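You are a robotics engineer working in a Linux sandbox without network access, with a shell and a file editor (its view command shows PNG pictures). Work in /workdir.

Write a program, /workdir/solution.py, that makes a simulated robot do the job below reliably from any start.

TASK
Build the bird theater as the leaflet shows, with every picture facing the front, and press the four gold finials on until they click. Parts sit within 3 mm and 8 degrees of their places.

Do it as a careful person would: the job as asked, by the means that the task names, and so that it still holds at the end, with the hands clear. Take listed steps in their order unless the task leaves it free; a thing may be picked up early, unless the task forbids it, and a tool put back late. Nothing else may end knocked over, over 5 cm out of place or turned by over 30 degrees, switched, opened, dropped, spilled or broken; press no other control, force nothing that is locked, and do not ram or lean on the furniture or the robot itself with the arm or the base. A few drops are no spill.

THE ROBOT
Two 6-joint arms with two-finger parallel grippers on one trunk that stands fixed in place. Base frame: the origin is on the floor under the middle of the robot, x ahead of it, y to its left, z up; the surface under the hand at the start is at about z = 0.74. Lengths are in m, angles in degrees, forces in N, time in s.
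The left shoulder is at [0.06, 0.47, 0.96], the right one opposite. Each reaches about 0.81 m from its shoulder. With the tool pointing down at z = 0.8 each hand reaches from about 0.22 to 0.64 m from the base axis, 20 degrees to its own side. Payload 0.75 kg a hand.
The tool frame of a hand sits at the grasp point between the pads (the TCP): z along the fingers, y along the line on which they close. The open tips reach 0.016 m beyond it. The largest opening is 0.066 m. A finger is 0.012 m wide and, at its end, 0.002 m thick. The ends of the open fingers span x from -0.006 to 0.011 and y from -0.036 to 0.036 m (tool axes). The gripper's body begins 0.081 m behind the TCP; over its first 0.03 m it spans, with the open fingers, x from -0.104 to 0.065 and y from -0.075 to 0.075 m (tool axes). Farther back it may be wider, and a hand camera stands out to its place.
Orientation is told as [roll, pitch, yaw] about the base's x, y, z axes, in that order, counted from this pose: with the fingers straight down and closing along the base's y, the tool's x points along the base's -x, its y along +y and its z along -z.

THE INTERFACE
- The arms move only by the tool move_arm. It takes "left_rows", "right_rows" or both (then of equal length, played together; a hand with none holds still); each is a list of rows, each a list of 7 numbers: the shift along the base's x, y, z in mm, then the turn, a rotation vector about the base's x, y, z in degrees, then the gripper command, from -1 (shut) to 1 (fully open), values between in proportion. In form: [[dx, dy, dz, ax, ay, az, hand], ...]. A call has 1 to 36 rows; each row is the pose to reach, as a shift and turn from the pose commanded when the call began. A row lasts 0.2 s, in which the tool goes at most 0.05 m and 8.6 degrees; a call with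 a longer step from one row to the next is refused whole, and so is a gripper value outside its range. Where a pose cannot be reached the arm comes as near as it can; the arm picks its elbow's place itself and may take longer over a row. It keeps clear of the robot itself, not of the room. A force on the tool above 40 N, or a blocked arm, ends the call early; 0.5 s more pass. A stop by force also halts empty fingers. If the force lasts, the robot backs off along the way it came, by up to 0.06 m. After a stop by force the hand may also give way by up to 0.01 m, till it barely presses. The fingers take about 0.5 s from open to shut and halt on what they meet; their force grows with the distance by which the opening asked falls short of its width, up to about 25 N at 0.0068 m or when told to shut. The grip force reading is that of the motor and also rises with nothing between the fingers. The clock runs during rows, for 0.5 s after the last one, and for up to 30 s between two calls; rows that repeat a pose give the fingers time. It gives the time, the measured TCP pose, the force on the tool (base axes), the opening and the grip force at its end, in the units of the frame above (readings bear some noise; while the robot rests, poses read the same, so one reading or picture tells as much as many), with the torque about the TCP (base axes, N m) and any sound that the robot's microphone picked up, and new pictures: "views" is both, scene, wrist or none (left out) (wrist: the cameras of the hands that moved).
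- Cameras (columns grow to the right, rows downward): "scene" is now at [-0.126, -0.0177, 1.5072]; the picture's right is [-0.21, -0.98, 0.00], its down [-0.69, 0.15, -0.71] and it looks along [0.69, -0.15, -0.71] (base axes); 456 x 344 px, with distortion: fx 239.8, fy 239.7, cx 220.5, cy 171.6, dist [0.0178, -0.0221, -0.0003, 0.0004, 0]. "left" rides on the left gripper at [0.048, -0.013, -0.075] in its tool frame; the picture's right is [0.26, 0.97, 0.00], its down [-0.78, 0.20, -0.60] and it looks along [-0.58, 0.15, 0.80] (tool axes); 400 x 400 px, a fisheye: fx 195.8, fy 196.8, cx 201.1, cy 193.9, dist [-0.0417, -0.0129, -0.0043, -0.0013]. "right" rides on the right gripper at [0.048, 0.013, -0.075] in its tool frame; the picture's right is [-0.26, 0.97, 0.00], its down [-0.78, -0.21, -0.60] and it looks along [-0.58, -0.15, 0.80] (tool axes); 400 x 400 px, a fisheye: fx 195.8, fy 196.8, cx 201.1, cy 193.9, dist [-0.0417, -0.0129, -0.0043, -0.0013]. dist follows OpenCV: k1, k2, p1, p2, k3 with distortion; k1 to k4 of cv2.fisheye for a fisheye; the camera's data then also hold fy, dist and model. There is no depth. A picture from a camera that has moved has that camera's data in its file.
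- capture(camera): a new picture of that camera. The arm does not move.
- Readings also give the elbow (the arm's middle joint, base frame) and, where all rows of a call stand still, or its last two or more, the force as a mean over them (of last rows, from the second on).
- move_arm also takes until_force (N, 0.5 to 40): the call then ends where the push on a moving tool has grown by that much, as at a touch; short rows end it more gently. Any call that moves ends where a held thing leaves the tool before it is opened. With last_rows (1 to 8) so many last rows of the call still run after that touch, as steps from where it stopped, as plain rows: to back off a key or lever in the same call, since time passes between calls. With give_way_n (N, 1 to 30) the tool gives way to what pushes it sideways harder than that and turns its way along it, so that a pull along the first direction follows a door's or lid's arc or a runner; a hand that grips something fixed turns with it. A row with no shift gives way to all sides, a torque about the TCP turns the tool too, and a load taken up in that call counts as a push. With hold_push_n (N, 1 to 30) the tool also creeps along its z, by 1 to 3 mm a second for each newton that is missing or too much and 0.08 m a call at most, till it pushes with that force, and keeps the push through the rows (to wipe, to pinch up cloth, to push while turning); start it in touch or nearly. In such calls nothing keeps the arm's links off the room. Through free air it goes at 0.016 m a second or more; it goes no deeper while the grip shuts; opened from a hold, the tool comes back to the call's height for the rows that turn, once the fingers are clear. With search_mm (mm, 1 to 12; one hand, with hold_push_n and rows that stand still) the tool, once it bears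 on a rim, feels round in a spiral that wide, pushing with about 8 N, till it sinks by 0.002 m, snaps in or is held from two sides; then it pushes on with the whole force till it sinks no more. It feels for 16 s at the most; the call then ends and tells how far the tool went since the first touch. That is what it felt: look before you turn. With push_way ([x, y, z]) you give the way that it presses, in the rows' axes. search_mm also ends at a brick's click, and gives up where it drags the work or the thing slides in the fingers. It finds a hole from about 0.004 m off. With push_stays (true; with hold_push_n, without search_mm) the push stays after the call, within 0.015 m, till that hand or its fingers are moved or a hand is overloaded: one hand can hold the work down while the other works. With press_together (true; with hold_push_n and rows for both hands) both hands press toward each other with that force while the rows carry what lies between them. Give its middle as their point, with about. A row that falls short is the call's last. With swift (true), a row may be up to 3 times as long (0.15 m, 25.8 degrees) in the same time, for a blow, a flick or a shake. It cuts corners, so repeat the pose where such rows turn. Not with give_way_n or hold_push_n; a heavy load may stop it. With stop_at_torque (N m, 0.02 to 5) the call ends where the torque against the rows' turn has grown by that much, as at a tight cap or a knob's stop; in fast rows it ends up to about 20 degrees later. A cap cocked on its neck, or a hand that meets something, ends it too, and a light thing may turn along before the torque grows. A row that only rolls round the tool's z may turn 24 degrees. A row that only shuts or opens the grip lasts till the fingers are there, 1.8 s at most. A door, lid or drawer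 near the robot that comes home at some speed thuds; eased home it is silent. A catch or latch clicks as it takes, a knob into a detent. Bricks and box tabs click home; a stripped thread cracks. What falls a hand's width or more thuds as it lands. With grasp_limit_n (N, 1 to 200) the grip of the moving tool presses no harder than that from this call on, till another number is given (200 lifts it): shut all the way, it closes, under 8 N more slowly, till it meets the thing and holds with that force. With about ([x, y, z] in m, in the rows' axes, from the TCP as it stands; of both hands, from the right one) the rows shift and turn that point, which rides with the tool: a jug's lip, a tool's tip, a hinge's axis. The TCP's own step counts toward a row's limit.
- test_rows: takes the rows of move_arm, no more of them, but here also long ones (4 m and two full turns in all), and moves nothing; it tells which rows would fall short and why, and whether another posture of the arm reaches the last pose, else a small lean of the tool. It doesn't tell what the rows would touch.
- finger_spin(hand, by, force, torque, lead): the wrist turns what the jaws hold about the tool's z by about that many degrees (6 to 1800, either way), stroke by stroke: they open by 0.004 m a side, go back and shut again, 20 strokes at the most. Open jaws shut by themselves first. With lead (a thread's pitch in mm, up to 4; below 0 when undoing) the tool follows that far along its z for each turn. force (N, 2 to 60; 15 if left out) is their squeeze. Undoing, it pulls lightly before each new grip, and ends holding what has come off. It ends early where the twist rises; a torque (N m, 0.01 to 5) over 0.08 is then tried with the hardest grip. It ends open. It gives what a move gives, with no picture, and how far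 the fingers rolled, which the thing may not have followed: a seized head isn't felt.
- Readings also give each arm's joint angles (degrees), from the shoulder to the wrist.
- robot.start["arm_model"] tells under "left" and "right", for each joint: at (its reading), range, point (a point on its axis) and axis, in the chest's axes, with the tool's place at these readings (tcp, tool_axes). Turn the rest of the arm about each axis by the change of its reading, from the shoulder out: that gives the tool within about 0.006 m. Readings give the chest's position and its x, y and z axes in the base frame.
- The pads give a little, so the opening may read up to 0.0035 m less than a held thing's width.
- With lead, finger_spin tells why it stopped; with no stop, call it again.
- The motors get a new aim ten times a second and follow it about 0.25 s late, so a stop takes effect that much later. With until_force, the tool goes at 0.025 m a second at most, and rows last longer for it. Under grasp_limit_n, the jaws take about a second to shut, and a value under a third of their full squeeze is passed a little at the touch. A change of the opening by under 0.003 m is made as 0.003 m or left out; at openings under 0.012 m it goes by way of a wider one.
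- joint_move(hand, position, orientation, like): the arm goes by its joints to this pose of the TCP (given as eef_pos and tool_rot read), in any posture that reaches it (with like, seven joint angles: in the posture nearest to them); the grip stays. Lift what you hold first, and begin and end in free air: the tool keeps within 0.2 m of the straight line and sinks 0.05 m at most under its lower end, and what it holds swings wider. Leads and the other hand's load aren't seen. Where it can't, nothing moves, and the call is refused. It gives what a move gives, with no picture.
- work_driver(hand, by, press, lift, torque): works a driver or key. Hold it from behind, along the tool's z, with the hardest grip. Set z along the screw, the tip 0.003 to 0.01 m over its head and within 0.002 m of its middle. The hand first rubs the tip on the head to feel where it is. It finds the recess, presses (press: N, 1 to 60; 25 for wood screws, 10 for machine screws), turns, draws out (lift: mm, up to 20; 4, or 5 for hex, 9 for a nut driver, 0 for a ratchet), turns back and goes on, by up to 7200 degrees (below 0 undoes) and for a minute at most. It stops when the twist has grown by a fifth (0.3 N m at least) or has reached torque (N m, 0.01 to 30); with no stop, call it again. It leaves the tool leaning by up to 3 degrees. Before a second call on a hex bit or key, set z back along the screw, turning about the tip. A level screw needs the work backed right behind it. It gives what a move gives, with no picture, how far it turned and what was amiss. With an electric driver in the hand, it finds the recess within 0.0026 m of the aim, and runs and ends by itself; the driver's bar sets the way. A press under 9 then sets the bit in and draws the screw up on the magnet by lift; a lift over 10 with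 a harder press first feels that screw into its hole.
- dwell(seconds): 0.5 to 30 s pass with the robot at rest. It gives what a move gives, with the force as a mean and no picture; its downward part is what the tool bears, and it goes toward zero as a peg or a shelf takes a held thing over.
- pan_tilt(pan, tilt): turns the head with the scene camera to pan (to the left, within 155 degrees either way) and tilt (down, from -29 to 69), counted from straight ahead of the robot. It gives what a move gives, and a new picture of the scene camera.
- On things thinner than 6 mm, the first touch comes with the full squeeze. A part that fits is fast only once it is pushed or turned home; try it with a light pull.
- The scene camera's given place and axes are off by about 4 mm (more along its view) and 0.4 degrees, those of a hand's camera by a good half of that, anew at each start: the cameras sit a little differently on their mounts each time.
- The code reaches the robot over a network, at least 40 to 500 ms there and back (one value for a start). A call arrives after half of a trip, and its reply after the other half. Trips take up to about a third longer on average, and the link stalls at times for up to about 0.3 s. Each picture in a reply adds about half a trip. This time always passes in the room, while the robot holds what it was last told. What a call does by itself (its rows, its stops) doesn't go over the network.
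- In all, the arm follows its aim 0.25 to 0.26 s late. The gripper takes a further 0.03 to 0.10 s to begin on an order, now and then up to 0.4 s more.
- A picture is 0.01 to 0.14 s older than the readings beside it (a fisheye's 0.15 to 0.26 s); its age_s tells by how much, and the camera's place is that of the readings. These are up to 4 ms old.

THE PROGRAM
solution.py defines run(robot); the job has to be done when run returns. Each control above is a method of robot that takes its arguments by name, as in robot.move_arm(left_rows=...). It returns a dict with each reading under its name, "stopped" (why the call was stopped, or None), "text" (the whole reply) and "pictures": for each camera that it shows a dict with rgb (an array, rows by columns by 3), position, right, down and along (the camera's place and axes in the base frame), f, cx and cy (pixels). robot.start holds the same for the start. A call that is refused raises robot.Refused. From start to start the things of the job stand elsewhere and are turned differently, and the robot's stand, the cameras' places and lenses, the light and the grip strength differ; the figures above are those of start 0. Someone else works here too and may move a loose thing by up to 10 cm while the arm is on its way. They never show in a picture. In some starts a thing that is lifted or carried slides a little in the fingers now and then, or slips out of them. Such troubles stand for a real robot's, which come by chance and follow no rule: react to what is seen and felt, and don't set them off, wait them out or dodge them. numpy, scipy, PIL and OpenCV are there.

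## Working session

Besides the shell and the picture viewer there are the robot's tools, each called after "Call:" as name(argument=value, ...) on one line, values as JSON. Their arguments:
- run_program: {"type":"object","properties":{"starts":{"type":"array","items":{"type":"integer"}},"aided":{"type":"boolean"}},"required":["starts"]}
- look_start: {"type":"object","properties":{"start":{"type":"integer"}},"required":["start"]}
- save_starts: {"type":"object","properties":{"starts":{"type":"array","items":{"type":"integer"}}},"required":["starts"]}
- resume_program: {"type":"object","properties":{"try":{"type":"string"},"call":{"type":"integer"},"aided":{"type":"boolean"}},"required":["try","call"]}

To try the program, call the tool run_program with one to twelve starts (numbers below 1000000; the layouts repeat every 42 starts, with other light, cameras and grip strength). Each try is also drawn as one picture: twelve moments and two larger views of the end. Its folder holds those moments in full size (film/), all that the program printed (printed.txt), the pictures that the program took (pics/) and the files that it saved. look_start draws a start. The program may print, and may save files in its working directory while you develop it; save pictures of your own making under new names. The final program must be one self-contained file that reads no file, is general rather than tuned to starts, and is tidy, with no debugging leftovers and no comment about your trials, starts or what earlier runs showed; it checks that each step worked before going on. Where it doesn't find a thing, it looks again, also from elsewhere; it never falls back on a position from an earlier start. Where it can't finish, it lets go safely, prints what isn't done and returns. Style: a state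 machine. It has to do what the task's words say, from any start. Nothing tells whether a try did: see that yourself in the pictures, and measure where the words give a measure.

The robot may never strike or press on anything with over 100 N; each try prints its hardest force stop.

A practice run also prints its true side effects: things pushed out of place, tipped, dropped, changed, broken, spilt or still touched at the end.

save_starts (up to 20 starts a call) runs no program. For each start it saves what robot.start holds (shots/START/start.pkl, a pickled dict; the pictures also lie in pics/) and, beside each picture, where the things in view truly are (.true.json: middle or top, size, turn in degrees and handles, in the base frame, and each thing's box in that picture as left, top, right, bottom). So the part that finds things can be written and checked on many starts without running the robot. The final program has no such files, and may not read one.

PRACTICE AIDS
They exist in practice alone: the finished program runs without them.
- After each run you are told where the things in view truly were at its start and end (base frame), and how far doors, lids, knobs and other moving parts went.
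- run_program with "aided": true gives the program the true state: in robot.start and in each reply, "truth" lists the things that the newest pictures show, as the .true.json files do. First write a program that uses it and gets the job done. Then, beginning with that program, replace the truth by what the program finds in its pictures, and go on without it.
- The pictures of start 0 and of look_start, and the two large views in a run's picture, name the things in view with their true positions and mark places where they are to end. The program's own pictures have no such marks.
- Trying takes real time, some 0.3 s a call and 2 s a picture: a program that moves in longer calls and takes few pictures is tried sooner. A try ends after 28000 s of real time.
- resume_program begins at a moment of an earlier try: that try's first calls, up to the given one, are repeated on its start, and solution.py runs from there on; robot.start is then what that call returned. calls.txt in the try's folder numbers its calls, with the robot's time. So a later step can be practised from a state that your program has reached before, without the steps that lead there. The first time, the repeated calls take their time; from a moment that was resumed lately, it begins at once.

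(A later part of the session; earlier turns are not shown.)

```bash
cd /workdir/runs/023_start15; ls; ls film pics | head -30; ls snap; python3 - <<'E'
import pickle
L=pickle.load(open('log.pkl','rb'))
last={}
for n,k,kw,r in L:
    for t in r.get('truth') or []:
        c=[round(v*1000) for v in t.get('centre',t.get('top',[0,0,0]))]
        key=t['name']
        if key not in last or max(abs(a-b) for a,b in zip(c,last[key]))>6:
            if 'finial' in key or 'floor' in key or 'board' in key: print(n,key,c,t.get('yaw'),t.get('tilt'))
            last[key]=c
E
```

```text
calls.txt
film
film.png
log.pkl
obs
out.txt
pics
printed.txt
snap
solution.py
film:
00_0s.png
01_73s.png
02_128s.png
03_195s.png
04_285s.png
05_441s.png
06_610s.png
07_949s.png
08_1111s.png
09_1273s.png
10_1523s.png
11_1676s.png

pics:
000_left.json
000_left.png
000_right.json
000_right.png
000_scene.json
000_scene.png
002_scene.json
002_scene.png
004_left.json
004_left.png
005_right.json
005_right.png
008_left.json
008_left.png
009_right.json
choose_browncard_266.pkl
choose_fern_51.pkl
choose_finial1_344.pkl
choose_finial1_352.pkl
choose_finial1_507.pkl
choose_finial1_559.pkl
choose_finial2_417.pkl
choose_finial2_600.pkl
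choose_finial2_602.pkl
choose_finial2_606.pkl
choose_finial2_622.pkl
choose_finial2_626.pkl
choose_finial2_642.pkl
choose_finial2_646.pkl
choose_finial2_662.pkl
choose_finial2_666.pkl
choose_finial2_682.pkl
choose_finial2_686.pkl
choose_finial2_702.pkl
choose_finial2_706.pkl
choose_finial2_722.pkl
choose_finial2_726.pkl
choose_finial3_366.pkl
choose_finial3_374.pkl
choose_finial4_460.pkl
choose_flower_14.pkl
choose_flower_28.pkl
choose_greencard_215.pkl
choose_redcard_292.pkl
choose_robin_75.pkl
choose_roof_319.pkl
choose_skycard_163.pkl
choose_skycard_190.pkl
choose_wall1_124.pkl
choose_wall1_138.pkl
choose_wall1_96.pkl
choose_yellowcard_240.pkl
insert_browncard_276.pkl
insert_fern_61.pkl
insert_finial1_520.pkl
insert_finial1_569.pkl
insert_finial3_384.pkl
insert_finial4_427.pkl
insert_finial4_471.pkl
insert_flower_39.pkl
insert_greencard_225.pkl
insert_redcard_302.pkl
insert_robin_85.pkl
insert_roof_331.pkl
insert_skycard_173.pkl
insert_skycard_200.pkl
insert_wall1_148.pkl
insert_wall2_106.pkl
insert_yellowcard_250.pkl
press_finial1_538.pkl
press_finial1_585.pkl
press_finial3_402.pkl
press_finial4_444.pkl
press_finial4_490.pkl
recover_finial1_514.pkl
recover_finial1_557.pkl
recover_finial2_600.pkl
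recover_finial2_606.pkl
recover_finial2_626.pkl
recover_finial2_646.pkl
recover_finial2_666.pkl
recover_finial2_686.pkl
recover_finial2_706.pkl
recover_finial4_458.pkl
recover_skycard_188.pkl
1 gold finial [377, -38, 758] -102.0 88
1 gold finial [397, -103, 761] -90.0 0
1 gold finial [379, -156, 758] 108.0 88
1 gold finial [393, -218, 758] -21.0 88
2 gold finial [377, -38, 758] -102.0 88
2 gold finial [397, -103, 761] -90.0 0
2 gold finial [379, -156, 758] 108.0 88
2 gold finial [393, -218, 758] -21.0 88
3 gold finial [377, -38, 758] -102.0 88
3 gold finial [397, -103, 761] -90.0 0
3 gold finial [379, -156, 758] 108.0 88
3 gold finial [393, -218, 758] -21.0 88
3 theater floor [445, 70, 807] -90.0 0
4 gold finial [377, -38, 758] -102.0 88
4 gold finial [397, -103, 761] -90.0 0
4 gold finial [379, -156, 758] 108.0 88
4 gold finial [393, -218, 758] -21.0 88
5 gold finial [377, -38, 758] -102.0 88
5 gold finial [397, -103, 761] -90.0 0
5 gold finial [379, -156, 758] 108.0 88
5 gold finial [393, -218, 758] -21.0 88
6 gold finial [377, -38, 758] -102.0 88
6 gold finial [397, -103, 761] -90.0 0
6 gold finial [379, -156, 758] 108.0 88
6 gold finial [393, -218, 758] -21.0 88
7 gold finial [377, -38, 758] -102.0 88
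7 gold finial [397, -103, 761] -90.0 0
7 gold finial [379, -156, 758] 108.0 88
7 gold finial [393, -218, 758] -21.0 88
8 gold finial [377, -38, 758] -102.0 88
8 gold finial [397, -103, 761] -90.0 0
8 gold finial [379, -156, 758] 108.0 88
8 gold finial [393, -218, 758] -21.0 88
9 gold finial [377, -38, 758] -102.0 88
9 gold finial [397, -103, 761] -90.0 0
9 gold finial [379, -156, 758] 108.0 88
9 gold finial [393, -218, 758] -21.0 88
10 gold finial [377, -38, 758] -102.0 88
10 gold finial [397, -103, 761] -90.0 0
10 gold finial [379, -156, 758] 108.0 88
10 gold finial [393, -218, 758] -21.0 88
11 gold finial [377, -38, 758] -102.0 88
11 gold finial [397, -103, 761] -90.0 0
11 gold finial [379, -156, 758] 108.0 88
11 gold finial [393, -218, 758] -21.0 88
12 gold finial [377, -38, 758] -102.0 88
12 gold finial [397, -103, 761] -90.0 0
12 gold finial [379, -156, 758] 108.0 88
12 gold finial [393, -218, 758] -21.0 88
12 theater project board [445, 70, 755] -90.0 0
13 gold finial [377, -38, 758] -102.0 88
13 gold finial [397, -103, 761] -90.0 0
13 gold finial [379, -156, 758] 108.0 88
13 gold finial [393, -218, 758] -21.0 88
14 gold finial [377, -38, 758] -102.0 88
14 gold finial [397, -103, 761] -90.0 0
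14 gold finial [379, -156, 758] 108.0 88
14 gold finial [393, -218, 758] -21.0 88
15 gold finial [377, -38, 758] -102.0 88
15 gold finial [397, -103, 761] -90.0 0
15 gold finial [379, -156, 758] 108.0 88
15 gold finial [393, -218, 758] -21.0 88
16 gold finial [377, -38, 758] -102.0 88
16 gold finial [397, -103, 761] -90.0 0
16 gold finial [379, -156, 758] 108.0 88
16 gold finial [393, -218, 758] -21.0 88
17 gold finial [377, -38, 758] -102.0 88
17 gold finial [397, -103, 761] -90.0 0
17 gold finial [379, -156, 758] 108.0 88
17 gold finial [393, -218, 758] -21.0 88
18 gold finial [377, -38, 758] -102.0 88
18 gold finial [397, -103, 761] -90.0 0
18 gold finial [379, -156, 758] 108.0 88
18 gold finial [393, -218, 758] -21.0 88
19 gold finial [377, -38, 758] -102.0 88
19 gold finial [397, -103, 761] -90.0 0
19 gold finial [379, -156, 758] 108.0 88
19 gold finial [393, -218, 758] -21.0 88
20 gold finial [377, -38, 758] -102.0 88
20 gold finial [397, -103, 761] -90.0 0
20 gold finial [379, -156, 758] 108.0 88
20 gold finial [393, -218, 758] -21.0 88
21 gold finial [377, -38, 758] -102.0 88
21 gold finial [397, -103, 761] -90.0 0
21 gold finial [379, -156, 758] 108.0 88
21 gold finial [393, -218, 758] -21.0 88
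22 gold finial [380, -39, 758] -22.0 86
22 gold finial [397, -103, 761] -90.0 0
22 gold finial [382, -155, 758] 28.0 86
22 gold finial [392, -221, 758] -98.0 86
23 gold finial [343, -191, 758] -21.0 86
23 gold finial [360, -255, 761] -90.0 0
23 gold finial [345, -307, 758] 28.0 86
23 gold finial [356, -374, 758] -98.0 86
23 theater floor [407, -82, 807] -90.0 0
24 gold finial [337, -216, 758] -21.0 86
24 gold finial [355, -280, 761] -90.0 0
24 gold finial [340, -333, 758] 28.0 86
24 gold finial [350, -399, 758] -98.0 86
24 theater floor [401, -107, 807] -90.0 0
25 gold finial [337, -217, 758] -21.0 86
25 gold finial [354, -281, 761] -90.0 0
25 gold finial [340, -333, 758] 28.0 86
25 gold finial [350, -399, 758] -98.0 86
26 gold finial [337, -217, 758] -21.0 86
26 gold finial [354, -281, 761] -90.0 0
26 gold finial [340, -333, 758] 28.0 86
26 gold finial [350, -399, 758] -98.0 86
27 gold finial [337, -217, 758] -21.0 86
27 gold finial [340, -333, 758] 28.0 86
27 gold finial [350, -399, 758] -98.0 86
27 theater project board [401, -107, 755] -90.0 0
28 gold finial [337, -217, 758] -21.0 86
28 gold finial [354, -281, 761] -90.0 0
28 gold finial [340, -333, 758] 28.0 86
28 gold finial [350, -399, 758] -98.0 86
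29 gold finial [337, -217, 758] -21.0 86
29 gold finial [354, -281, 761] -90.0 0
29 gold finial [340, -333, 758] 28.0 86
29 gold finial [350, -399, 758] -98.0 86
30 gold finial [337, -217, 758] -21.0 86
30 gold finial [354, -281, 761] -90.0 0
30 gold finial [340, -333, 758] 28.0 86
30 gold finial [350, -399, 758] -98.0 86
31 gold finial [337, -217, 758] -21.0 86
31 gold finial [354, -281, 761] -90.0 0
31 gold finial [340, -333, 758] 28.0 86
31 gold finial [350, -399, 758] -98.0 86
32 gold finial [337, -217, 758] -21.0 86
32 gold finial [354, -281, 761] -90.0 0
32 gold finial [340, -333, 758] 28.0 86
32 gold finial [350, -399, 758] -98.0 86
33 gold finial [337, -217, 758] -21.0 86
33 gold finial [354, -281, 761] -90.0 0
33 gold finial [340, -333, 758] 28.0 86
33 gold finial [350, -399, 758] -98.0 86
34 gold finial [337, -217, 758] -21.0 86
34 gold finial [354, -281, 761] -90.0 0
34 gold finial [340, -333, 758] 28.0 86
34 gold finial [350, -399, 758] -98.0 86
35 gold finial [337, -217, 758] -21.0 86
35 gold finial [354, -281, 761] -90.0 0
35 gold finial [340, -333, 758] 28.0 86
35 gold finial [350, -399, 758] -98.0 86
36 gold finial [337, -217, 758] -21.0 86
36 gold finial [354, -281, 761] -90.0 0
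36 gold finial [340, -333, 758] 28.0 86
36 gold finial [350, -399, 758] -98.0 86
37 gold finial [337, -217, 758] -21.0 86
37 gold finial [354, -281, 761] -90.0 0
37 gold finial [340, -333, 758] 28.0 86
37 gold finial [350, -399, 758] -98.0 86
38 gold finial [337, -217, 758] -21.0 86
38 gold finial [354, -281, 761] -90.0 0
38 gold finial [340, -333, 758] 28.0 86
38 gold finial [350, -399, 758] -98.0 86
39 gold finial [337, -217, 758] -21.0 86
39 gold finial [354, -281, 761] -90.0 0
39 gold finial [340, -333, 758] 28.0 86
39 gold finial [350, -399, 758] -98.0 86
40 gold finial [337, -217, 758] -21.0 86
40 gold finial [354, -281, 761] -90.0 0
40 gold finial [340, -333, 758] 28.0 86
40 gold finial [350, -399, 758] -98.0 86
41 gold finial [337, -217, 758] -21.0 86
41 gold finial [354, -281, 761] -90.0 0
41 gold finial [340, -333, 758] 28.0 86
41 gold finial [350, -399, 758] -98.0 86
42 gold finial [337, -217, 758] -21.0 86
42 gold finial [354, -281, 761] -90.0 0
42 gold finial [340, -333, 758] 28.0 86
42 gold finial [350, -399, 758] -98.0 86
43 gold finial [337, -217, 758] -21.0 86
43 gold finial [354, -281, 761] -90.0 0
43 gold finial [340, -333, 758] 28.0 86
43 gold finial [350, -399, 758] -98.0 86
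44 gold finial [337, -217, 758] -21.0 86
44 gold finial [354, -281, 761] -90.0 0
44 gold finial [340, -333, 758] 28.0 86
44 gold finial [350, -399, 758] -98.0 86
45 gold finial [337, -217, 758] -21.0 86
45 gold finial [354, -281, 761] -90.0 0
45 gold finial [340, -333, 758] 28.0 86
45 gold finial [350, -399, 758] -98.0 86
46 gold finial [337, -217, 758] -21.0 86
46 gold finial [354, -281, 761] -90.0 0
46 gold finial [340, -333, 758] 28.0 86
46 gold finial [350, -399, 758] -98.0 86
47 gold finial [337, -217, 758] -21.0 86
47 gold finial [354, -281, 761] -90.0 0
47 gold finial [340, -333, 758] 28.0 86
47 gold finial [350, -399, 758] -98.0 86
48 gold finial [337, -217, 758] -21.0 86
48 gold finial [354, -281, 761] -90.0 0
48 gold finial [340, -333, 758] 28.0 86
48 gold finial [350, -399, 758] -98.0 86
49 gold finial [337, -217, 758] -21.0 86
49 gold finial [354, -281, 761] -90.0 0
49 gold finial [340, -333, 758] 28.0 86
49 gold finial [350, -399, 758] -98.0 86
50 gold finial [337, -217, 758] -21.0 86
50 gold finial [354, -281, 761] -90.0 0
50 gold finial [340, -333, 758] 28.0 86
50 gold finial [350, -399, 758] -98.0 86
51 gold finial [337, -217, 758] -21.0 86
51 gold finial [354, -281, 761] -90.0 0
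51 gold finial [340, -333, 758] 28.0 86
51 gold finial [350, -399, 758] -98.0 86
52 gold finial [337, -217, 758] -21.0 86
52 gold finial [354, -281, 761] -90.0 0
52 gold finial [340, -333, 758] 28.0 86
52 gold finial [350, -399, 758] -98.0 86
53 gold finial [337, -217, 758] -21.0 86
53 gold finial [354, -281, 761] -90.0 0
53 gold finial [340, -333, 758] 28.0 86
53 gold finial [350, -399, 758] -98.0 86
54 gold finial [337, -217, 758] -21.0 86
54 gold finial [354, -281, 761] -90.0 0
54 gold finial [340, -333, 758] 28.0 86
54 gold finial [350, -399, 758] -98.0 86
55 gold finial [337, -217, 758] -21.0 86
55 gold finial [354, -281, 761] -90.0 0
55 gold finial [340, -333, 758] 28.0 86
55 gold finial [350, -399, 758] -98.0 86
56 gold finial [337, -217, 758] -21.0 86
56 gold finial [354, -281, 761] -90.0 0
56 gold finial [340, -333, 758] 28.0 86
56 gold finial [350, -399, 758] -98.0 86
57 gold finial [337, -217, 758] -21.0 86
57 gold finial [354, -281, 761] -90.0 0
57 gold finial [340, -333, 758] 28.0 86
57 gold finial [350, -399, 758] -98.0 86
58 gold finial [337, -217, 758] -21.0 86
58 gold finial [354, -281, 761] -90.0 0
58 gold finial [340, -333, 758] 28.0 86
58 gold finial [350, -399, 758] -98.0 86
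59 gold finial [337, -217, 758] -21.0 86
59 gold finial [354, -281, 761] -90.0 0
59 gold finial [340, -333, 758] 28.0 86
59 gold finial [350, -399, 758] -98.0 86
60 gold finial [337, -217, 758] -21.0 86
60 gold finial [354, -281, 761] -90.0 0
60 gold finial [340, -333, 758] 28.0 86
60 gold finial [350, -399, 758] -98.0 86
61 gold finial [337, -217, 758] -21.0 86
61 gold finial [354, -281, 761] -90.0 0
61 gold finial [340, -333, 758] 28.0 86
61 gold finial [350, -399, 758] -98.0 86
62 gold finial [337, -217, 758] -21.0 86
62 gold finial [354, -281, 761] -90.0 0
62 gold finial [340, -333, 758] 28.0 86
62 gold finial [350, -399, 758] -98.0 86
63 gold finial [337, -217, 758] -21.0 86
63 gold finial [354, -281, 761] -90.0 0
63 gold finial [340, -333, 758] 28.0 86
63 gold finial [350, -399, 758] -98.0 86
64 gold finial [337, -217, 758] -21.0 86
64 gold finial [354, -281, 761] -90.0 0
64 gold finial [340, -333, 758] 28.0 86
64 gold finial [350, -399, 758] -98.0 86
65 gold finial [337, -217, 758] -21.0 86
65 gold finial [354, -281, 761] -90.0 0
65 gold finial [340, -333, 758] 28.0 86
65 gold finial [350, -399, 758] -98.0 86
66 gold finial [337, -217, 758] -21.0 86
66 gold finial [354, -281, 761] -90.0 0
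66 gold finial [340, -333, 758] 28.0 86
66 gold finial [350, -399, 758] -98.0 86
67 gold finial [337, -217, 758] -21.0 86
67 gold finial [354, -281, 761] -90.0 0
67 gold finial [340, -333, 758] 28.0 86
67 gold finial [350, -399, 758] -98.0 86
68 gold finial [337, -217, 758] -21.0 86
68 gold finial [354, -281, 761] -90.0 0
68 gold finial [340, -333, 758] 28.0 86
68 gold finial [350, -399, 758] -98.0 86
69 gold finial [337, -217, 758] -21.0 86
69 gold finial [354, -281, 761] -90.0 0
69 gold finial [340, -333, 758] 28.0 86
69 gold finial [350, -399, 758] -98.0 86
70 gold finial [337, -217, 758] -21.0 86
70 gold finial [354, -281, 761] -90.0 0
70 gold finial [340, -333, 758] 28.0 86
70 gold finial [350, -399, 758] -98.0 86
71 gold finial [337, -217, 758] -21.0 86
71 gold finial [354, -281, 761] -90.0 0
71 gold finial [340, -333, 758] 28.0 86
71 gold finial [350, -399, 758] -98.0 86
72 gold finial [337, -217, 758] -21.0 86
72 gold finial [354, -281, 761] -90.0 0
72 gold finial [340, -333, 758] 28.0 86
72 gold finial [350, -399, 758] -98.0 86
73 gold finial [337, -217, 758] -21.0 86
73 gold finial [354, -281, 761] -90.0 0
73 gold finial [340, -333, 758] 28.0 86
73 gold finial [350, -399, 758] -98.0 86
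74 gold finial [337, -217, 758] -21.0 86
74 gold finial [354, -281, 761] -90.0 0
74 gold finial [340, -333, 758] 28.0 86
74 gold finial [350, -399, 758] -98.0 86
75 gold finial [337, -217, 758] -21.0 86
75 gold finial [354, -281, 761] -90.0 0
75 gold finial [340, -333, 758] 28.0 86
75 gold finial [350, -399, 758] -98.0 86
76 gold finial [337, -217, 758] -21.0 86
76 gold finial [354, -281, 761] -90.0 0
76 gold finial [340, -333, 758] 28.0 86
76 gold finial [350, -399, 758] -98.0 86
77 gold finial [337, -217, 758] -21.0 86
77 gold finial [354, -281, 761] -90.0 0
77 gold finial [340, -333, 758] 28.0 86
77 gold finial [350, -399, 758] -98.0 86
78 gold finial [337, -217, 758] -21.0 86
78 gold finial [354, -281, 761] -90.0 0
78 gold finial [340, -333, 758] 28.0 86
78 gold finial [350, -399, 758] -98.0 86
79 gold finial [337, -217, 758] -21.0 86
79 gold finial [354, -281, 761] -90.0 0
79 gold finial [340, -333, 758] 28.0 86
79 gold finial [350, -399, 758] -98.0 86
< truncated lines 431-2610 >
..., 865] 21.0 0
657 gold finial [344, -42, 865] 156.0 0
657 gold finial [456, -175, 865] -80.0 0
658 gold finial [336, -218, 758] -21.0 86
658 gold finial [454, -41, 865] 21.0 0
658 gold finial [344, -42, 865] 156.0 0
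658 gold finial [456, -175, 865] -80.0 0
659 gold finial [336, -218, 758] -21.0 86
659 gold finial [454, -41, 865] 21.0 0
659 gold finial [344, -42, 865] 156.0 0
659 gold finial [456, -175, 865] -80.0 0
660 gold finial [336, -218, 758] -21.0 86
660 gold finial [454, -41, 865] 21.0 0
660 gold finial [344, -42, 865] 156.0 0
660 gold finial [456, -175, 865] -80.0 0
661 gold finial [336, -218, 758] -21.0 86
661 gold finial [454, -41, 865] 21.0 0
661 gold finial [344, -42, 865] 156.0 0
661 gold finial [456, -175, 865] -80.0 0
662 gold finial [336, -218, 758] -21.0 86
662 gold finial [454, -41, 865] 21.0 0
662 gold finial [344, -42, 865] 156.0 0
662 gold finial [456, -175, 865] -80.0 0
663 gold finial [336, -218, 758] -21.0 86
663 gold finial [454, -41, 865] 21.0 0
663 gold finial [344, -42, 865] 156.0 0
663 gold finial [456, -175, 865] -80.0 0
664 gold finial [336, -218, 758] -21.0 86
664 gold finial [454, -41, 865] 21.0 0
664 gold finial [344, -42, 865] 156.0 0
664 gold finial [456, -175, 865] -80.0 0
665 gold finial [336, -218, 758] -21.0 86
665 gold finial [454, -41, 865] 21.0 0
665 gold finial [344, -42, 865] 156.0 0
665 gold finial [456, -175, 865] -80.0 0
666 gold finial [336, -218, 758] -21.0 86
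666 gold finial [454, -41, 865] 21.0 0
666 gold finial [344, -42, 865] 156.0 0
666 gold finial [456, -175, 865] -80.0 0
667 gold finial [336, -218, 758] -21.0 86
667 gold finial [454, -41, 865] 21.0 0
667 gold finial [344, -42, 865] 156.0 0
667 gold finial [456, -175, 865] -80.0 0
668 gold finial [336, -218, 758] -21.0 86
668 gold finial [454, -41, 865] 21.0 0
668 gold finial [344, -42, 865] 156.0 0
668 gold finial [456, -175, 865] -80.0 0
669 gold finial [336, -218, 758] -21.0 86
669 gold finial [454, -41, 865] 21.0 0
669 gold finial [344, -42, 865] 156.0 0
669 gold finial [456, -175, 865] -80.0 0
670 gold finial [336, -218, 758] -21.0 86
670 gold finial [454, -41, 865] 21.0 0
670 gold finial [344, -42, 865] 156.0 0
670 gold finial [456, -175, 865] -80.0 0
671 gold finial [336, -218, 758] -21.0 86
671 gold finial [454, -41, 865] 21.0 0
671 gold finial [344, -42, 865] 156.0 0
671 gold finial [456, -175, 865] -80.0 0
672 gold finial [336, -218, 758] -21.0 86
672 gold finial [454, -41, 865] 21.0 0
672 gold finial [344, -42, 865] 156.0 0
672 gold finial [456, -175, 865] -80.0 0
673 gold finial [336, -218, 758] -21.0 86
673 gold finial [454, -41, 865] 21.0 0
673 gold finial [344, -42, 865] 156.0 0
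673 gold finial [456, -175, 865] -80.0 0
674 gold finial [336, -218, 758] -21.0 86
674 gold finial [454, -41, 865] 21.0 0
674 gold finial [344, -42, 865] 156.0 0
674 gold finial [456, -175, 865] -80.0 0
675 gold finial [336, -218, 758] -21.0 86
675 gold finial [454, -41, 865] 21.0 0
675 gold finial [344, -42, 865] 156.0 0
675 gold finial [456, -175, 865] -80.0 0
676 gold finial [336, -218, 758] -21.0 86
676 gold finial [454, -41, 865] 21.0 0
676 gold finial [344, -42, 865] 156.0 0
676 gold finial [456, -175, 865] -80.0 0
677 gold finial [336, -218, 758] -21.0 86
677 gold finial [454, -41, 865] 21.0 0
677 gold finial [344, -42, 865] 156.0 0
677 gold finial [456, -175, 865] -80.0 0
678 gold finial [336, -218, 758] -21.0 86
678 gold finial [454, -41, 865] 21.0 0
678 gold finial [344, -42, 865] 156.0 0
678 gold finial [456, -175, 865] -80.0 0
679 gold finial [336, -218, 758] -21.0 86
679 gold finial [454, -41, 865] 21.0 0
679 gold finial [344, -42, 865] 156.0 0
679 gold finial [456, -175, 865] -80.0 0
680 gold finial [336, -218, 758] -21.0 86
680 gold finial [454, -41, 865] 21.0 0
680 gold finial [344, -42, 865] 156.0 0
680 gold finial [456, -175, 865] -80.0 0
681 gold finial [336, -218, 758] -21.0 86
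681 gold finial [454, -41, 865] 21.0 0
681 gold finial [344, -42, 865] 156.0 0
681 gold finial [456, -175, 865] -80.0 0
682 gold finial [336, -218, 758] -21.0 86
682 gold finial [454, -41, 865] 21.0 0
682 gold finial [344, -42, 865] 156.0 0
682 gold finial [456, -175, 865] -80.0 0
683 gold finial [336, -218, 758] -21.0 86
683 gold finial [454, -41, 865] 21.0 0
683 gold finial [344, -42, 865] 156.0 0
683 gold finial [456, -175, 865] -80.0 0
684 gold finial [336, -218, 758] -21.0 86
684 gold finial [454, -41, 865] 21.0 0
684 gold finial [344, -42, 865] 156.0 0
684 gold finial [456, -175, 865] -80.0 0
685 gold finial [336, -218, 758] -21.0 86
685 gold finial [454, -41, 865] 21.0 0
685 gold finial [344, -42, 865] 156.0 0
685 gold finial [456, -175, 865] -80.0 0
686 gold finial [336, -218, 758] -21.0 86
686 gold finial [454, -41, 865] 21.0 0
686 gold finial [344, -42, 865] 156.0 0
686 gold finial [456, -175, 865] -80.0 0
687 gold finial [336, -218, 758] -21.0 86
687 gold finial [454, -41, 865] 21.0 0
687 gold finial [344, -42, 865] 156.0 0
687 gold finial [456, -175, 865] -80.0 0
688 gold finial [336, -218, 758] -21.0 86
688 gold finial [454, -41, 865] 21.0 0
688 gold finial [344, -42, 865] 156.0 0
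688 gold finial [456, -175, 865] -80.0 0
689 gold finial [336, -218, 758] -21.0 86
689 gold finial [454, -41, 865] 21.0 0
689 gold finial [344, -42, 865] 156.0 0
689 gold finial [456, -175, 865] -80.0 0
690 gold finial [336, -218, 758] -21.0 86
690 gold finial [454, -41, 865] 21.0 0
690 gold finial [344, -42, 865] 156.0 0
690 gold finial [456, -175, 865] -80.0 0
691 gold finial [336, -218, 758] -21.0 86
691 gold finial [454, -41, 865] 21.0 0
691 gold finial [344, -42, 865] 156.0 0
691 gold finial [456, -175, 865] -80.0 0
692 gold finial [336, -218, 758] -21.0 86
692 gold finial [454, -41, 865] 21.0 0
692 gold finial [344, -42, 865] 156.0 0
692 gold finial [456, -175, 865] -80.0 0
693 gold finial [336, -218, 758] -21.0 86
693 gold finial [454, -41, 865] 21.0 0
693 gold finial [344, -42, 865] 156.0 0
694 gold finial [336, -218, 758] -21.0 86
694 gold finial [454, -41, 865] 21.0 0
694 gold finial [344, -42, 865] 156.0 0
695 gold finial [336, -218, 758] -21.0 86
695 gold finial [454, -41, 865] 21.0 0
695 gold finial [344, -42, 865] 156.0 0
695 gold finial [456, -175, 865] -80.0 0
696 gold finial [336, -218, 758] -21.0 86
696 gold finial [454, -41, 865] 21.0 0
696 gold finial [344, -42, 865] 156.0 0
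696 gold finial [456, -175, 865] -80.0 0
697 gold finial [336, -218, 758] -21.0 86
697 gold finial [454, -41, 865] 21.0 0
697 gold finial [344, -42, 865] 156.0 0
697 gold finial [456, -175, 865] -80.0 0
698 gold finial [336, -218, 758] -21.0 86
698 gold finial [454, -41, 865] 21.0 0
698 gold finial [344, -42, 865] 156.0 0
698 gold finial [456, -175, 865] -80.0 0
699 gold finial [336, -218, 758] -21.0 86
699 gold finial [454, -41, 865] 21.0 0
699 gold finial [344, -42, 865] 156.0 0
699 gold finial [456, -175, 865] -80.0 0
700 gold finial [336, -218, 758] -21.0 86
700 gold finial [454, -41, 865] 21.0 0
700 gold finial [344, -42, 865] 156.0 0
700 gold finial [456, -175, 865] -80.0 0
701 gold finial [336, -218, 758] -21.0 86
701 gold finial [454, -41, 865] 21.0 0
701 gold finial [344, -42, 865] 156.0 0
701 gold finial [456, -175, 865] -80.0 0
702 gold finial [336, -218, 758] -21.0 86
702 gold finial [454, -41, 865] 21.0 0
702 gold finial [344, -42, 865] 156.0 0
703 gold finial [336, -218, 758] -21.0 86
703 gold finial [454, -41, 865] 21.0 0
703 gold finial [344, -42, 865] 156.0 0
704 gold finial [336, -218, 758] -21.0 86
704 gold finial [454, -41, 865] 21.0 0
704 gold finial [344, -42, 865] 156.0 0
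704 gold finial [456, -175, 865] -80.0 0
705 gold finial [336, -218, 758] -21.0 86
705 gold finial [454, -41, 865] 21.0 0
705 gold finial [344, -42, 865] 156.0 0
705 gold finial [456, -175, 865] -80.0 0
706 gold finial [336, -218, 758] -21.0 86
706 gold finial [454, -41, 865] 21.0 0
706 gold finial [344, -42, 865] 156.0 0
706 gold finial [456, -175, 865] -80.0 0
707 gold finial [336, -218, 758] -21.0 86
707 gold finial [454, -41, 865] 21.0 0
707 gold finial [344, -42, 865] 156.0 0
707 gold finial [456, -175, 865] -80.0 0
708 gold finial [336, -218, 758] -21.0 86
708 gold finial [454, -41, 865] 21.0 0
708 gold finial [344, -42, 865] 156.0 0
708 gold finial [456, -175, 865] -80.0 0
709 gold finial [336, -218, 758] -21.0 86
709 gold finial [454, -41, 865] 21.0 0
709 gold finial [344, -42, 865] 156.0 0
709 gold finial [456, -175, 865] -80.0 0
710 gold finial [336, -218, 758] -21.0 86
710 gold finial [454, -41, 865] 21.0 0
710 gold finial [344, -42, 865] 156.0 0
710 gold finial [456, -175, 865] -80.0 0
711 gold finial [336, -218, 758] -21.0 86
711 gold finial [454, -41, 865] 21.0 0
711 gold finial [344, -42, 865] 156.0 0
711 gold finial [456, -175, 865] -80.0 0
712 gold finial [336, -218, 758] -21.0 86
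712 gold finial [454, -41, 865] 21.0 0
712 gold finial [344, -42, 865] 156.0 0
712 gold finial [456, -175, 865] -80.0 0
713 gold finial [336, -218, 758] -21.0 86
713 gold finial [454, -41, 865] 21.0 0
713 gold finial [344, -42, 865] 156.0 0
713 gold finial [456, -175, 865] -80.0 0
714 gold finial [336, -218, 758] -21.0 86
714 gold finial [454, -41, 865] 21.0 0
714 gold finial [344, -42, 865] 156.0 0
714 gold finial [456, -175, 865] -80.0 0
715 gold finial [336, -218, 758] -21.0 86
715 gold finial [454, -41, 865] 21.0 0
715 gold finial [344, -42, 865] 156.0 0
715 gold finial [456, -175, 865] -80.0 0
716 gold finial [336, -218, 758] -21.0 86
716 gold finial [454, -41, 865] 21.0 0
716 gold finial [344, -42, 865] 156.0 0
716 gold finial [456, -175, 865] -80.0 0
717 gold finial [336, -218, 758] -21.0 86
717 gold finial [454, -41, 865] 21.0 0
717 gold finial [344, -42, 865] 156.0 0
717 gold finial [456, -175, 865] -80.0 0
718 gold finial [336, -218, 758] -21.0 86
718 gold finial [454, -41, 865] 21.0 0
718 gold finial [344, -42, 865] 156.0 0
718 gold finial [456, -175, 865] -80.0 0
719 gold finial [336, -218, 758] -21.0 86
719 gold finial [454, -41, 865] 21.0 0
719 gold finial [344, -42, 865] 156.0 0
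719 gold finial [456, -175, 865] -80.0 0
720 gold finial [336, -218, 758] -21.0 86
720 gold finial [454, -41, 865] 21.0 0
720 gold finial [344, -42, 865] 156.0 0
720 gold finial [456, -175, 865] -80.0 0
721 gold finial [336, -218, 758] -21.0 86
721 gold finial [454, -41, 865] 21.0 0
721 gold finial [344, -42, 865] 156.0 0
721 gold finial [456, -175, 865] -80.0 0
722 gold finial [336, -218, 758] -21.0 86
722 gold finial [454, -41, 865] 21.0 0
722 gold finial [344, -42, 865] 156.0 0
722 gold finial [456, -175, 865] -80.0 0
723 gold finial [336, -218, 758] -21.0 86
723 gold finial [454, -41, 865] 21.0 0
723 gold finial [344, -42, 865] 156.0 0
723 gold finial [456, -175, 865] -80.0 0
724 gold finial [336, -218, 758] -21.0 86
724 gold finial [454, -41, 865] 21.0 0
724 gold finial [344, -42, 865] 156.0 0
724 gold finial [456, -175, 865] -80.0 0
725 gold finial [336, -218, 758] -21.0 86
725 gold finial [454, -41, 865] 21.0 0
725 gold finial [344, -42, 865] 156.0 0
725 gold finial [456, -175, 865] -80.0 0
726 gold finial [336, -218, 758] -21.0 86
726 gold finial [454, -41, 865] 21.0 0
726 gold finial [344, -42, 865] 156.0 0
726 gold finial [456, -175, 865] -80.0 0
727 gold finial [336, -218, 758] -21.0 86
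727 gold finial [454, -41, 865] 21.0 0
727 gold finial [344, -42, 865] 156.0 0
727 gold finial [456, -175, 865] -80.0 0
728 gold finial [336, -218, 758] -21.0 86
728 gold finial [454, -41, 865] 21.0 0
728 gold finial [344, -42, 865] 156.0 0
728 gold finial [456, -175, 865] -80.0 0
729 gold finial [336, -218, 758] -21.0 86
729 gold finial [454, -41, 865] 21.0 0
729 gold finial [344, -42, 865] 156.0 0
729 gold finial [456, -175, 865] -80.0 0
730 gold finial [336, -218, 758] -21.0 86
730 gold finial [454, -41, 865] 21.0 0
730 gold finial [344, -42, 865] 156.0 0
730 gold finial [456, -175, 865] -80.0 0
731 gold finial [336, -218, 758] -21.0 86
731 gold finial [454, -41, 865] 21.0 0
731 gold finial [344, -42, 865] 156.0 0
731 gold finial [456, -175, 865] -80.0 0
732 gold finial [336, -218, 758] -21.0 86
732 gold finial [454, -41, 865] 21.0 0
732 gold finial [344, -42, 865] 156.0 0
732 gold finial [456, -175, 865] -80.0 0
733 gold finial [336, -218, 758] -21.0 86
733 gold finial [454, -41, 865] 21.0 0
733 gold finial [344, -42, 865] 156.0 0
733 gold finial [456, -175, 865] -80.0 0
734 gold finial [336, -218, 758] -21.0 86
734 gold finial [454, -41, 865] 21.0 0
734 gold finial [344, -42, 865] 156.0 0
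734 gold finial [456, -175, 865] -80.0 0
735 gold finial [336, -218, 758] -21.0 86
735 gold finial [454, -41, 865] 21.0 0
735 gold finial [344, -42, 865] 156.0 0
735 gold finial [456, -175, 865] -80.0 0
736 gold finial [336, -218, 758] -21.0 86
736 gold finial [454, -41, 865] 21.0 0
736 gold finial [344, -42, 865] 156.0 0
736 gold finial [456, -175, 865] -80.0 0
737 gold finial [336, -218, 758] -21.0 86
737 gold finial [454, -41, 865] 21.0 0
737 gold finial [344, -42, 865] 156.0 0
737 gold finial [456, -175, 865] -80.0 0
738 gold finial [336, -218, 758] -21.0 86
738 gold finial [454, -41, 865] 21.0 0
738 gold finial [344, -42, 865] 156.0 0
738 gold finial [456, -175, 865] -80.0 0
739 gold finial [336, -218, 758] -21.0 86
739 gold finial [454, -41, 865] 21.0 0
739 gold finial [344, -42, 865] 156.0 0
739 gold finial [456, -175, 865] -80.0 0
740 gold finial [336, -218, 758] -21.0 86
740 gold finial [454, -41, 865] 21.0 0
740 gold finial [344, -42, 865] 156.0 0
740 gold finial [456, -175, 865] -80.0 0
741 gold finial [336, -218, 758] -21.0 86
741 gold finial [454, -41, 865] 21.0 0
741 gold finial [344, -42, 865] 156.0 0
741 gold finial [456, -175, 865] -80.0 0
742 gold finial [336, -218, 758] -21.0 86
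742 gold finial [454, -41, 865] 21.0 0
742 gold finial [344, -42, 865] 156.0 0
742 gold finial [456, -175, 865] -80.0 0
743 gold finial [336, -218, 758] -21.0 86
743 gold finial [454, -41, 865] 21.0 0
743 gold finial [344, -42, 865] 156.0 0
743 gold finial [456, -175, 865] -80.0 0
744 gold finial [336, -218, 758] -21.0 86
744 gold finial [454, -41, 865] 21.0 0
744 gold finial [344, -42, 865] 156.0 0
744 gold finial [456, -175, 865] -80.0 0
745 gold finial [336, -218, 758] -21.0 86
745 gold finial [454, -41, 865] 21.0 0
745 gold finial [344, -42, 865] 156.0 0
745 gold finial [456, -175, 865] -80.0 0
746 gold finial [336, -218, 758] -21.0 86
746 gold finial [454, -41, 865] 21.0 0
746 gold finial [344, -42, 865] 156.0 0
746 gold finial [456, -175, 865] -80.0 0
747 gold finial [336, -218, 758] -21.0 86
747 gold finial [454, -41, 865] 21.0 0
747 gold finial [344, -42, 865] 156.0 0
747 gold finial [456, -175, 865] -80.0 0
748 gold finial [336, -218, 758] -21.0 86
748 gold finial [454, -41, 865] 21.0 0
748 gold finial [344, -42, 865] 156.0 0
748 gold finial [456, -175, 865] -80.0 0
749 gold finial [336, -218, 758] -21.0 86
749 gold finial [454, -41, 865] 21.0 0
749 gold finial [344, -42, 865] 156.0 0
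749 gold finial [456, -175, 865] -80.0 0
750 gold finial [336, -218, 758] -21.0 86
750 gold finial [454, -41, 865] 21.0 0
750 gold finial [344, -42, 865] 156.0 0
750 gold finial [456, -175, 865] -80.0 0
```

View /workdir/runs/023_start15/film.png

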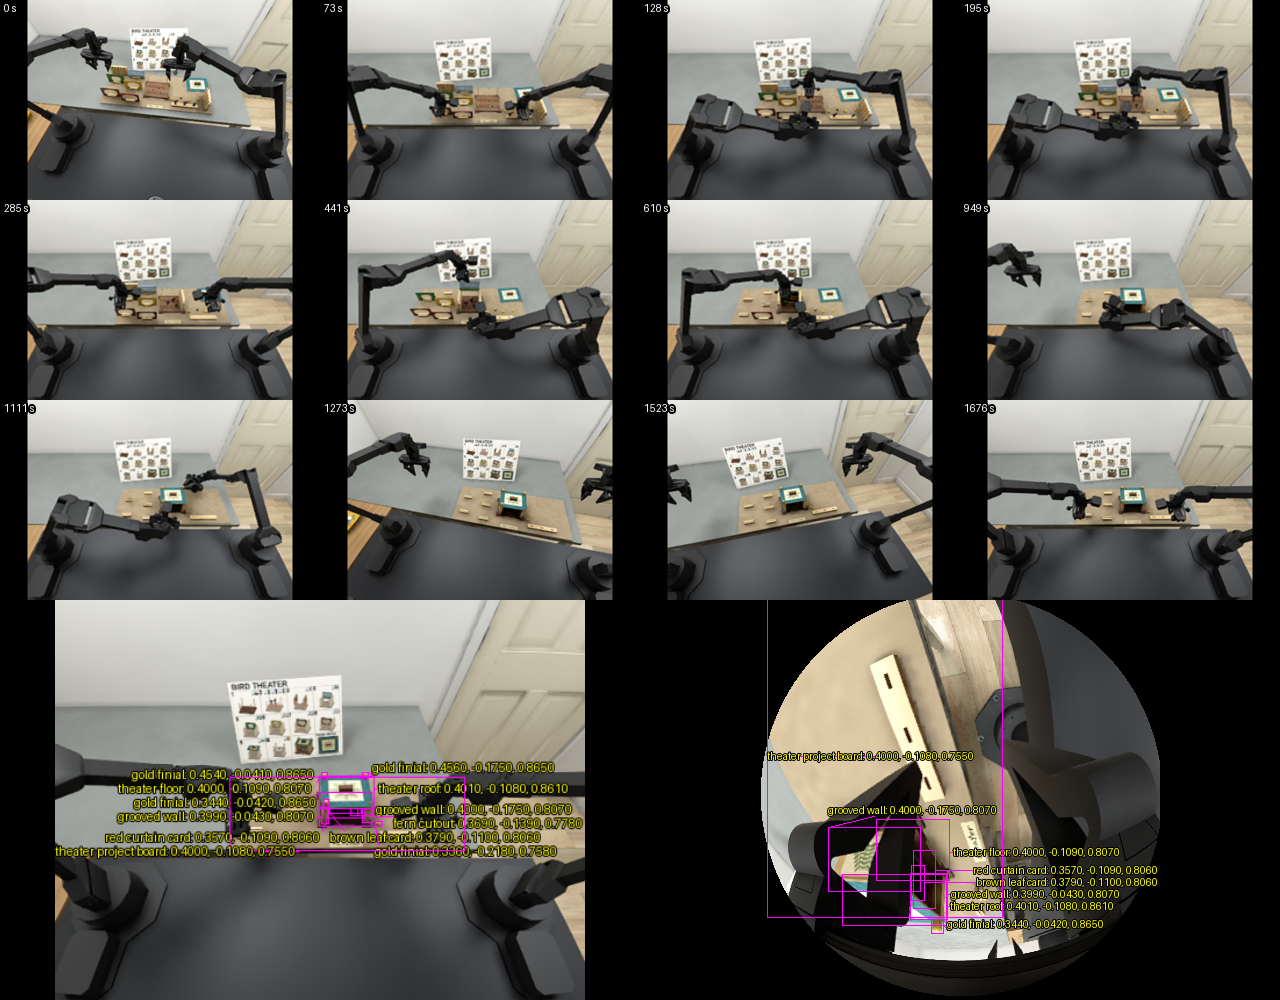

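```bash
cd /workdir/runs
grep "guide\|PLACED" 023_start22/out.txt | cut -c1-150 | sed -n 12,40p; echo; grep "guide\|PLACED" 023_start15/out.txt | cut -c1-150 | sed -n 12,62p
```

```text
[77 196s]   guide 31 to 7.5 [ 0.55 -0.23  6.93 -0.05  0.37  0.06] [-5.3, -7.0, -0.1] 2.4
[78 198s]   guide 4 to 3.0 [ 0.58  0.18  2.48  0.17 -0.05  0.06] [1.3, 1.7, 2.9] 2.4
[79 201s]   guide 3 to -2.0 [ 0.67  0.16 -0.96  0.12 -0.03  0.08] [0.1, 0.8, 7.4] 2.4
[83 205s] PLACED robin [-0.66 -0.75 -1.79  1.27 -1.51  0.1 ]
[99 239s]   guide 7 to 98.5 [  0.71   1.66 100.67   0.22  -0.15   0.25] [-1.6, -0.3, -0.6] 15.299999999999999
[100 247s]   guide 31 to 98.5 [ 1.25 -0.77 98.15 -0.06 -0.03  0.12] [-6.3, -5.9, -2.1] 15.299999999999999
[101 249s]   guide 4 to 94.0 [ 1.33  0.55 94.85  0.19 -0.15 -0.  ] [1.2, -0.3, 2.8] 15.299999999999999
[102 252s]   guide 6 to 78.0 [ 1.09  0.86 78.05  0.16 -0.11  0.08] [0.0, -0.2, 1.4] 15.299999999999999
[103 254s]   guide 6 to 62.0 [ 0.89  0.91 62.63  0.19 -0.28  0.1 ] [2.2, 1.0, 1.0] 15.299999999999999
[104 257s]   guide 6 to 46.0 [ 0.88  1.22 46.17  0.38 -0.06  0.08] [-0.3, 1.4, 3.5] 15.299999999999999
[105 260s]   guide 6 to 30.0 [ 0.56  1.19 30.8   0.05 -0.09  0.13] [-0.9, 1.6, 2.5] 15.299999999999999
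[106 263s]   guide 6 to 14.0 [ 0.62  1.21 13.78  0.22 -0.07 -0.  ] [0.3, 1.1, 1.5] 15.299999999999999
[107 265s]   guide 5 to -2.0 [ 0.22  1.46 -0.14  0.32 -0.17  0.13] [0.5, 0.4, 7.1] 15.299999999999999
[111 269s] PLACED wall 2 [ 0.18  1.31 -0.09 -0.23  0.02 -0.18]
[127 310s]   guide 7 to 98.5 [-0.54 -0.73 97.23 -0.03 -0.13  0.02] [-0.9, 4.1, -4.0] 15.299999999999999
[128 313s]   guide 4 to 94.0 [-0.28 -0.69 90.97 -0.25 -0.04 -0.18] [2.2, -2.7, 1.8] 15.299999999999999
[129 315s]   guide 5 to 78.0 [-0.25 -0.21 76.82 -0.15  0.01 -0.23] [1.1, -1.5, 2.8] 15.299999999999999
[130 318s]   guide 5 to 62.0 [ 0.35 -0.23 60.   -0.14  0.01 -0.21] [0.8, -1.6, 2.6] 15.100000000000001
[131 320s]   guide 5 to 46.0 [ 0.49 -0.38 44.67  0.06 -0.01 -0.24] [0.5, -1.7, 1.8] 15.100000000000001
[132 323s]   guide 5 to 30.0 [ 0.49 -0.87 28.31 -0.15 -0.11  0.22] [1.6, -1.2, 2.2] 15.100000000000001
[133 326s]   guide 5 to 14.0 [-1.07  0.02 19.22 -0.04  0.57  0.13] [-2.2, -0.6, 12.8] 15.100000000000001
[134 333s]   guide 31 to 14.0 [-1.77  0.61 18.91  0.22  0.39  0.25] [-0.4, 0.2, 4.9] 15.100000000000001
[135 336s]   guide 7 to -2.0 [-3.44  0.99 17.51  0.32  1.22  0.12] [-7.2, 9.8, 19.9] 15.299999999999999
[136 344s]   guide 31 to -2.0 [-4.57  1.34 15.85  0.67  1.04  0.08] [-6.9, 13.7, 15.2] 15.299999999999999
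[140 348s] PLACED wall 1 [-2.81 -0.55 14.39  0.51  1.32 -0.68]

[90 209s]   guide 31 to 7.5 [-0.46 -0.65  7.52 -0.23  0.1   0.15] [-5.7, -7.2, 0.4] 2.4
[91 212s]   guide 5 to 3.0 [-0.77 -0.81  0.63 -0.06  0.15 -0.1 ] [-2.8, -2.8, 0.6] 2.4
[92 213s]   guide 1 to -2.0 [ 0.77  0.71 -0.38  0.1  -0.09 -0.03] [-7.4, -8.1, 4.0] 2.4
[96 218s] PLACED robin [ 0.48  0.42 -0.93  0.15 -0.4  -0.37]
[112 248s]   guide 6 to 98.5 [ 0.27  0.71 99.36  0.13 -0.08 -0.06] [-0.4, 0.3, -2.1] 15.2
[113 256s]   guide 31 to 98.5 [-0.85 -0.22 98.63 -0.13  0.18  0.16] [-6.0, -4.6, -2.0] 15.2
[114 258s]   guide 5 to 94.0 [ 0.4   0.6  94.29  0.18 -0.1   0.11] [0.2, 1.8, 2.1] 15.2
[115 260s]   guide 6 to 78.0 [ 0.35  0.84 78.24  0.16 -0.12  0.03] [1.8, 0.0, 2.4] 15.2
[116 263s]   guide 6 to 62.0 [ 0.44  0.83 62.32  0.14 -0.12  0.03] [1.1, 2.2, 1.7] 15.2
[117 266s]   guide 6 to 46.0 [ 0.24  0.6  46.69  0.11 -0.09 -0.01] [0.8, 0.6, 1.7] 15.2
[118 268s]   guide 6 to 30.0 [ 0.39  0.55 30.45  0.13 -0.14 -0.11] [1.3, 1.5, 1.4] 15.2
[119 271s]   guide 6 to 14.0 [ 0.39  1.3  14.26  0.31 -0.28 -0.11] [1.0, 1.2, 1.0] 15.2
[120 274s]   guide 6 to -2.0 [ 0.85  1.25  0.12  0.36 -0.28 -0.19] [-2.5, -1.3, 9.6] 15.2
[124 278s] PLACED wall 2 [ 0.46  0.97  0.79 -0.1   0.35 -0.2 ]
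[152 335s]   guide 7 to 98.5 [ 0.79 -0.15 98.08 -0.08 -0.04 -0.11] [2.1, -2.3, -0.2] 15.2
[153 337s]   guide 4 to 94.0 [ 0.03  0.05 94.27 -0.03  0.01  0.14] [1.3, -1.1, 1.6] 15.2
[154 339s]   guide 6 to 78.0 [ 0.14 -0.17 78.82  0.05  0.04  0.06] [1.1, -0.7, 2.7] 15.2
[155 342s]   guide 6 to 62.0 [ 0.74 -0.13 61.71 -0.04 -0.11 -0.22] [-1.3, 1.3, 1.4] 15.2
[156 344s]   guide 5 to 46.0 [-0.44  0.04 46.39  0.05 -0.05 -0.06] [0.4, -1.9, 1.5] 15.2
[157 347s]   guide 6 to 30.0 [ 0.41 -0.5  30.39  0.02 -0.16  0.05] [1.0, -1.7, 2.3] 15.2
[158 350s]   guide 6 to 14.0 [ 0.88 -0.53 14.94 -0.24 -0.18  0.01] [1.1, -1.2, 2.0] 15.2
[159 352s]   guide 6 to -2.0 [ 0.3   0.13  0.1  -0.1  -0.06  0.12] [-3.0, 1.8, 5.7] 15.2
[163 356s] PLACED wall 1 [ 0.06 -0.16 -0.09 -0.04 -0.15  0.24]
[177 382s]   guide 7 to 83.5 [ 0.91  0.58 83.14 -0.05 -0.05  0.32] [-0.2, 1.0, -1.1] 0.8
[178 384s]   guide 4 to 79.0 [-0.15 -0.46 78.11 -0.14  0.02  0.2 ] [1.6, 0.9, 1.7] 0.8
[179 387s]   guide 5 to 62.8 [ 0.69  0.   61.05 -0.07 -0.11  0.01] [2.3, -1.0, 2.4] 0.8
[180 389s]   guide 5 to 46.6 [ 0.31 -0.31 46.39  0.02 -0.22  0.02] [1.9, -1.6, 2.7] 0.8
[181 391s]   guide 5 to 30.4 [ 0.27  0.62 28.87  0.1   0.06  0.  ] [0.8, 0.0, 1.6] 0.8
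[182 394s]   guide 5 to 14.2 [-0.16  0.33 13.37  0.09 -0.05  0.09] [1.8, -0.5, 3.2] 0.8
[183 396s]   guide 5 to -2.0 [ 2.11 -1.24  5.71 -0.59 -0.2   0.3 ] [-0.4, 1.7, 9.8] 0.8
[184 404s]   guide 31 to -2.0 [ 2.29 -1.73  5.61 -0.44 -0.42  0.13] [-4.8, 4.8, 6.7] 0.8
[188 408s] PLACED sky card [-0.07 -1.48  5.33 -0.32 -0.45 -0.19]
[204 434s]   guide 7 to 83.5 [ 0.12 -0.73 84.67 -0.14  0.02  0.16] [-0.7, 0.6, -1.5] 0.8
[205 441s]   guide 31 to 83.5 [ 0.25 -0.43 84.39 -0.03  0.08 -0.06] [-7.2, 5.1, -2.0] 0.8
[206 444s]   guide 5 to 79.0 [-0.54 -1.1  78.93 -0.21  0.03 -0.02] [2.1, -0.4, 2.0] 0.8
[207 446s]   guide 6 to 62.8 [ 0.4   0.31 63.01 -0.06 -0.06 -0.01] [1.6, -1.1, 1.9] 0.8
[208 449s]   guide 6 to 46.6 [ 0.65  0.25 47.07 -0.07 -0.07  0.04] [0.4, -1.4, 2.5] 0.8
[209 451s]   guide 6 to 30.4 [ 0.21 -0.39 30.24 -0.1   0.01 -0.18] [1.2, 0.2, 2.4] 0.8
[210 454s]   guide 6 to 14.2 [ 0.57 -0.44 14.83 -0.08 -0.11 -0.26] [2.1, -1.5, 2.5] 0.8
[211 456s]   guide 6 to -2.0 [ 0.38 -1.52 -0.17 -0.22  0.01 -0.17] [1.7, -1.0, 7.8] 0.8
[215 460s] PLACED sky card [-0.02 -1.3  -0.64 -0.25  0.04 -0.15]
[229 486s]   guide 6 to 83.5 [-0.17  0.49 84.77  0.17  0.06  0.01] [-1.3, 2.5, -1.3] 0.8
[230 494s]   guide 31 to 83.5 [ 0.02  0.12 83.48  0.17  0.18  0.06] [-6.9, 6.5, -1.6] 0.8
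[231 496s]   guide 4 to 79.0 [-0.19  0.15 78.43  0.18  0.17  0.16] [0.6, -1.7, 3.0] 0.8
[232 499s]   guide 5 to 62.8 [ 0.96  0.13 62.48  0.31  0.11 -0.21] [2.4, -1.2, 2.5] 0.8
[233 501s]   guide 5 to 46.6 [-0.04 -0.05 46.5   0.01  0.01 -0.22] [0.8, -1.2, 2.1] 0.8
[234 504s]   guide 6 to 30.4 [ 0.43  0.65 28.91  0.19  0.01  0.18] [-0.5, 0.1, 1.8] 0.8
[235 506s]   guide 5 to 14.2 [ 0.32 -0.03 14.09  0.04 -0.01 -0.06] [1.9, -0.3, 2.4] 0.8
[236 508s]   guide 6 to -2.0 [ 0.91 -0.59  0.09 -0.15 -0.13 -0.22] [2.2, -1.1, 9.4] 0.8
[240 512s] PLACED green card [-0.26 -0.66  0.31  0.01 -0.1  -0.4 ]
[256 540s]   guide 7 to 83.5 [ 0.83 -0.54 84.1  -0.21 -0.14  0.19] [2.2, -4.1, 0.5] 0.8
```

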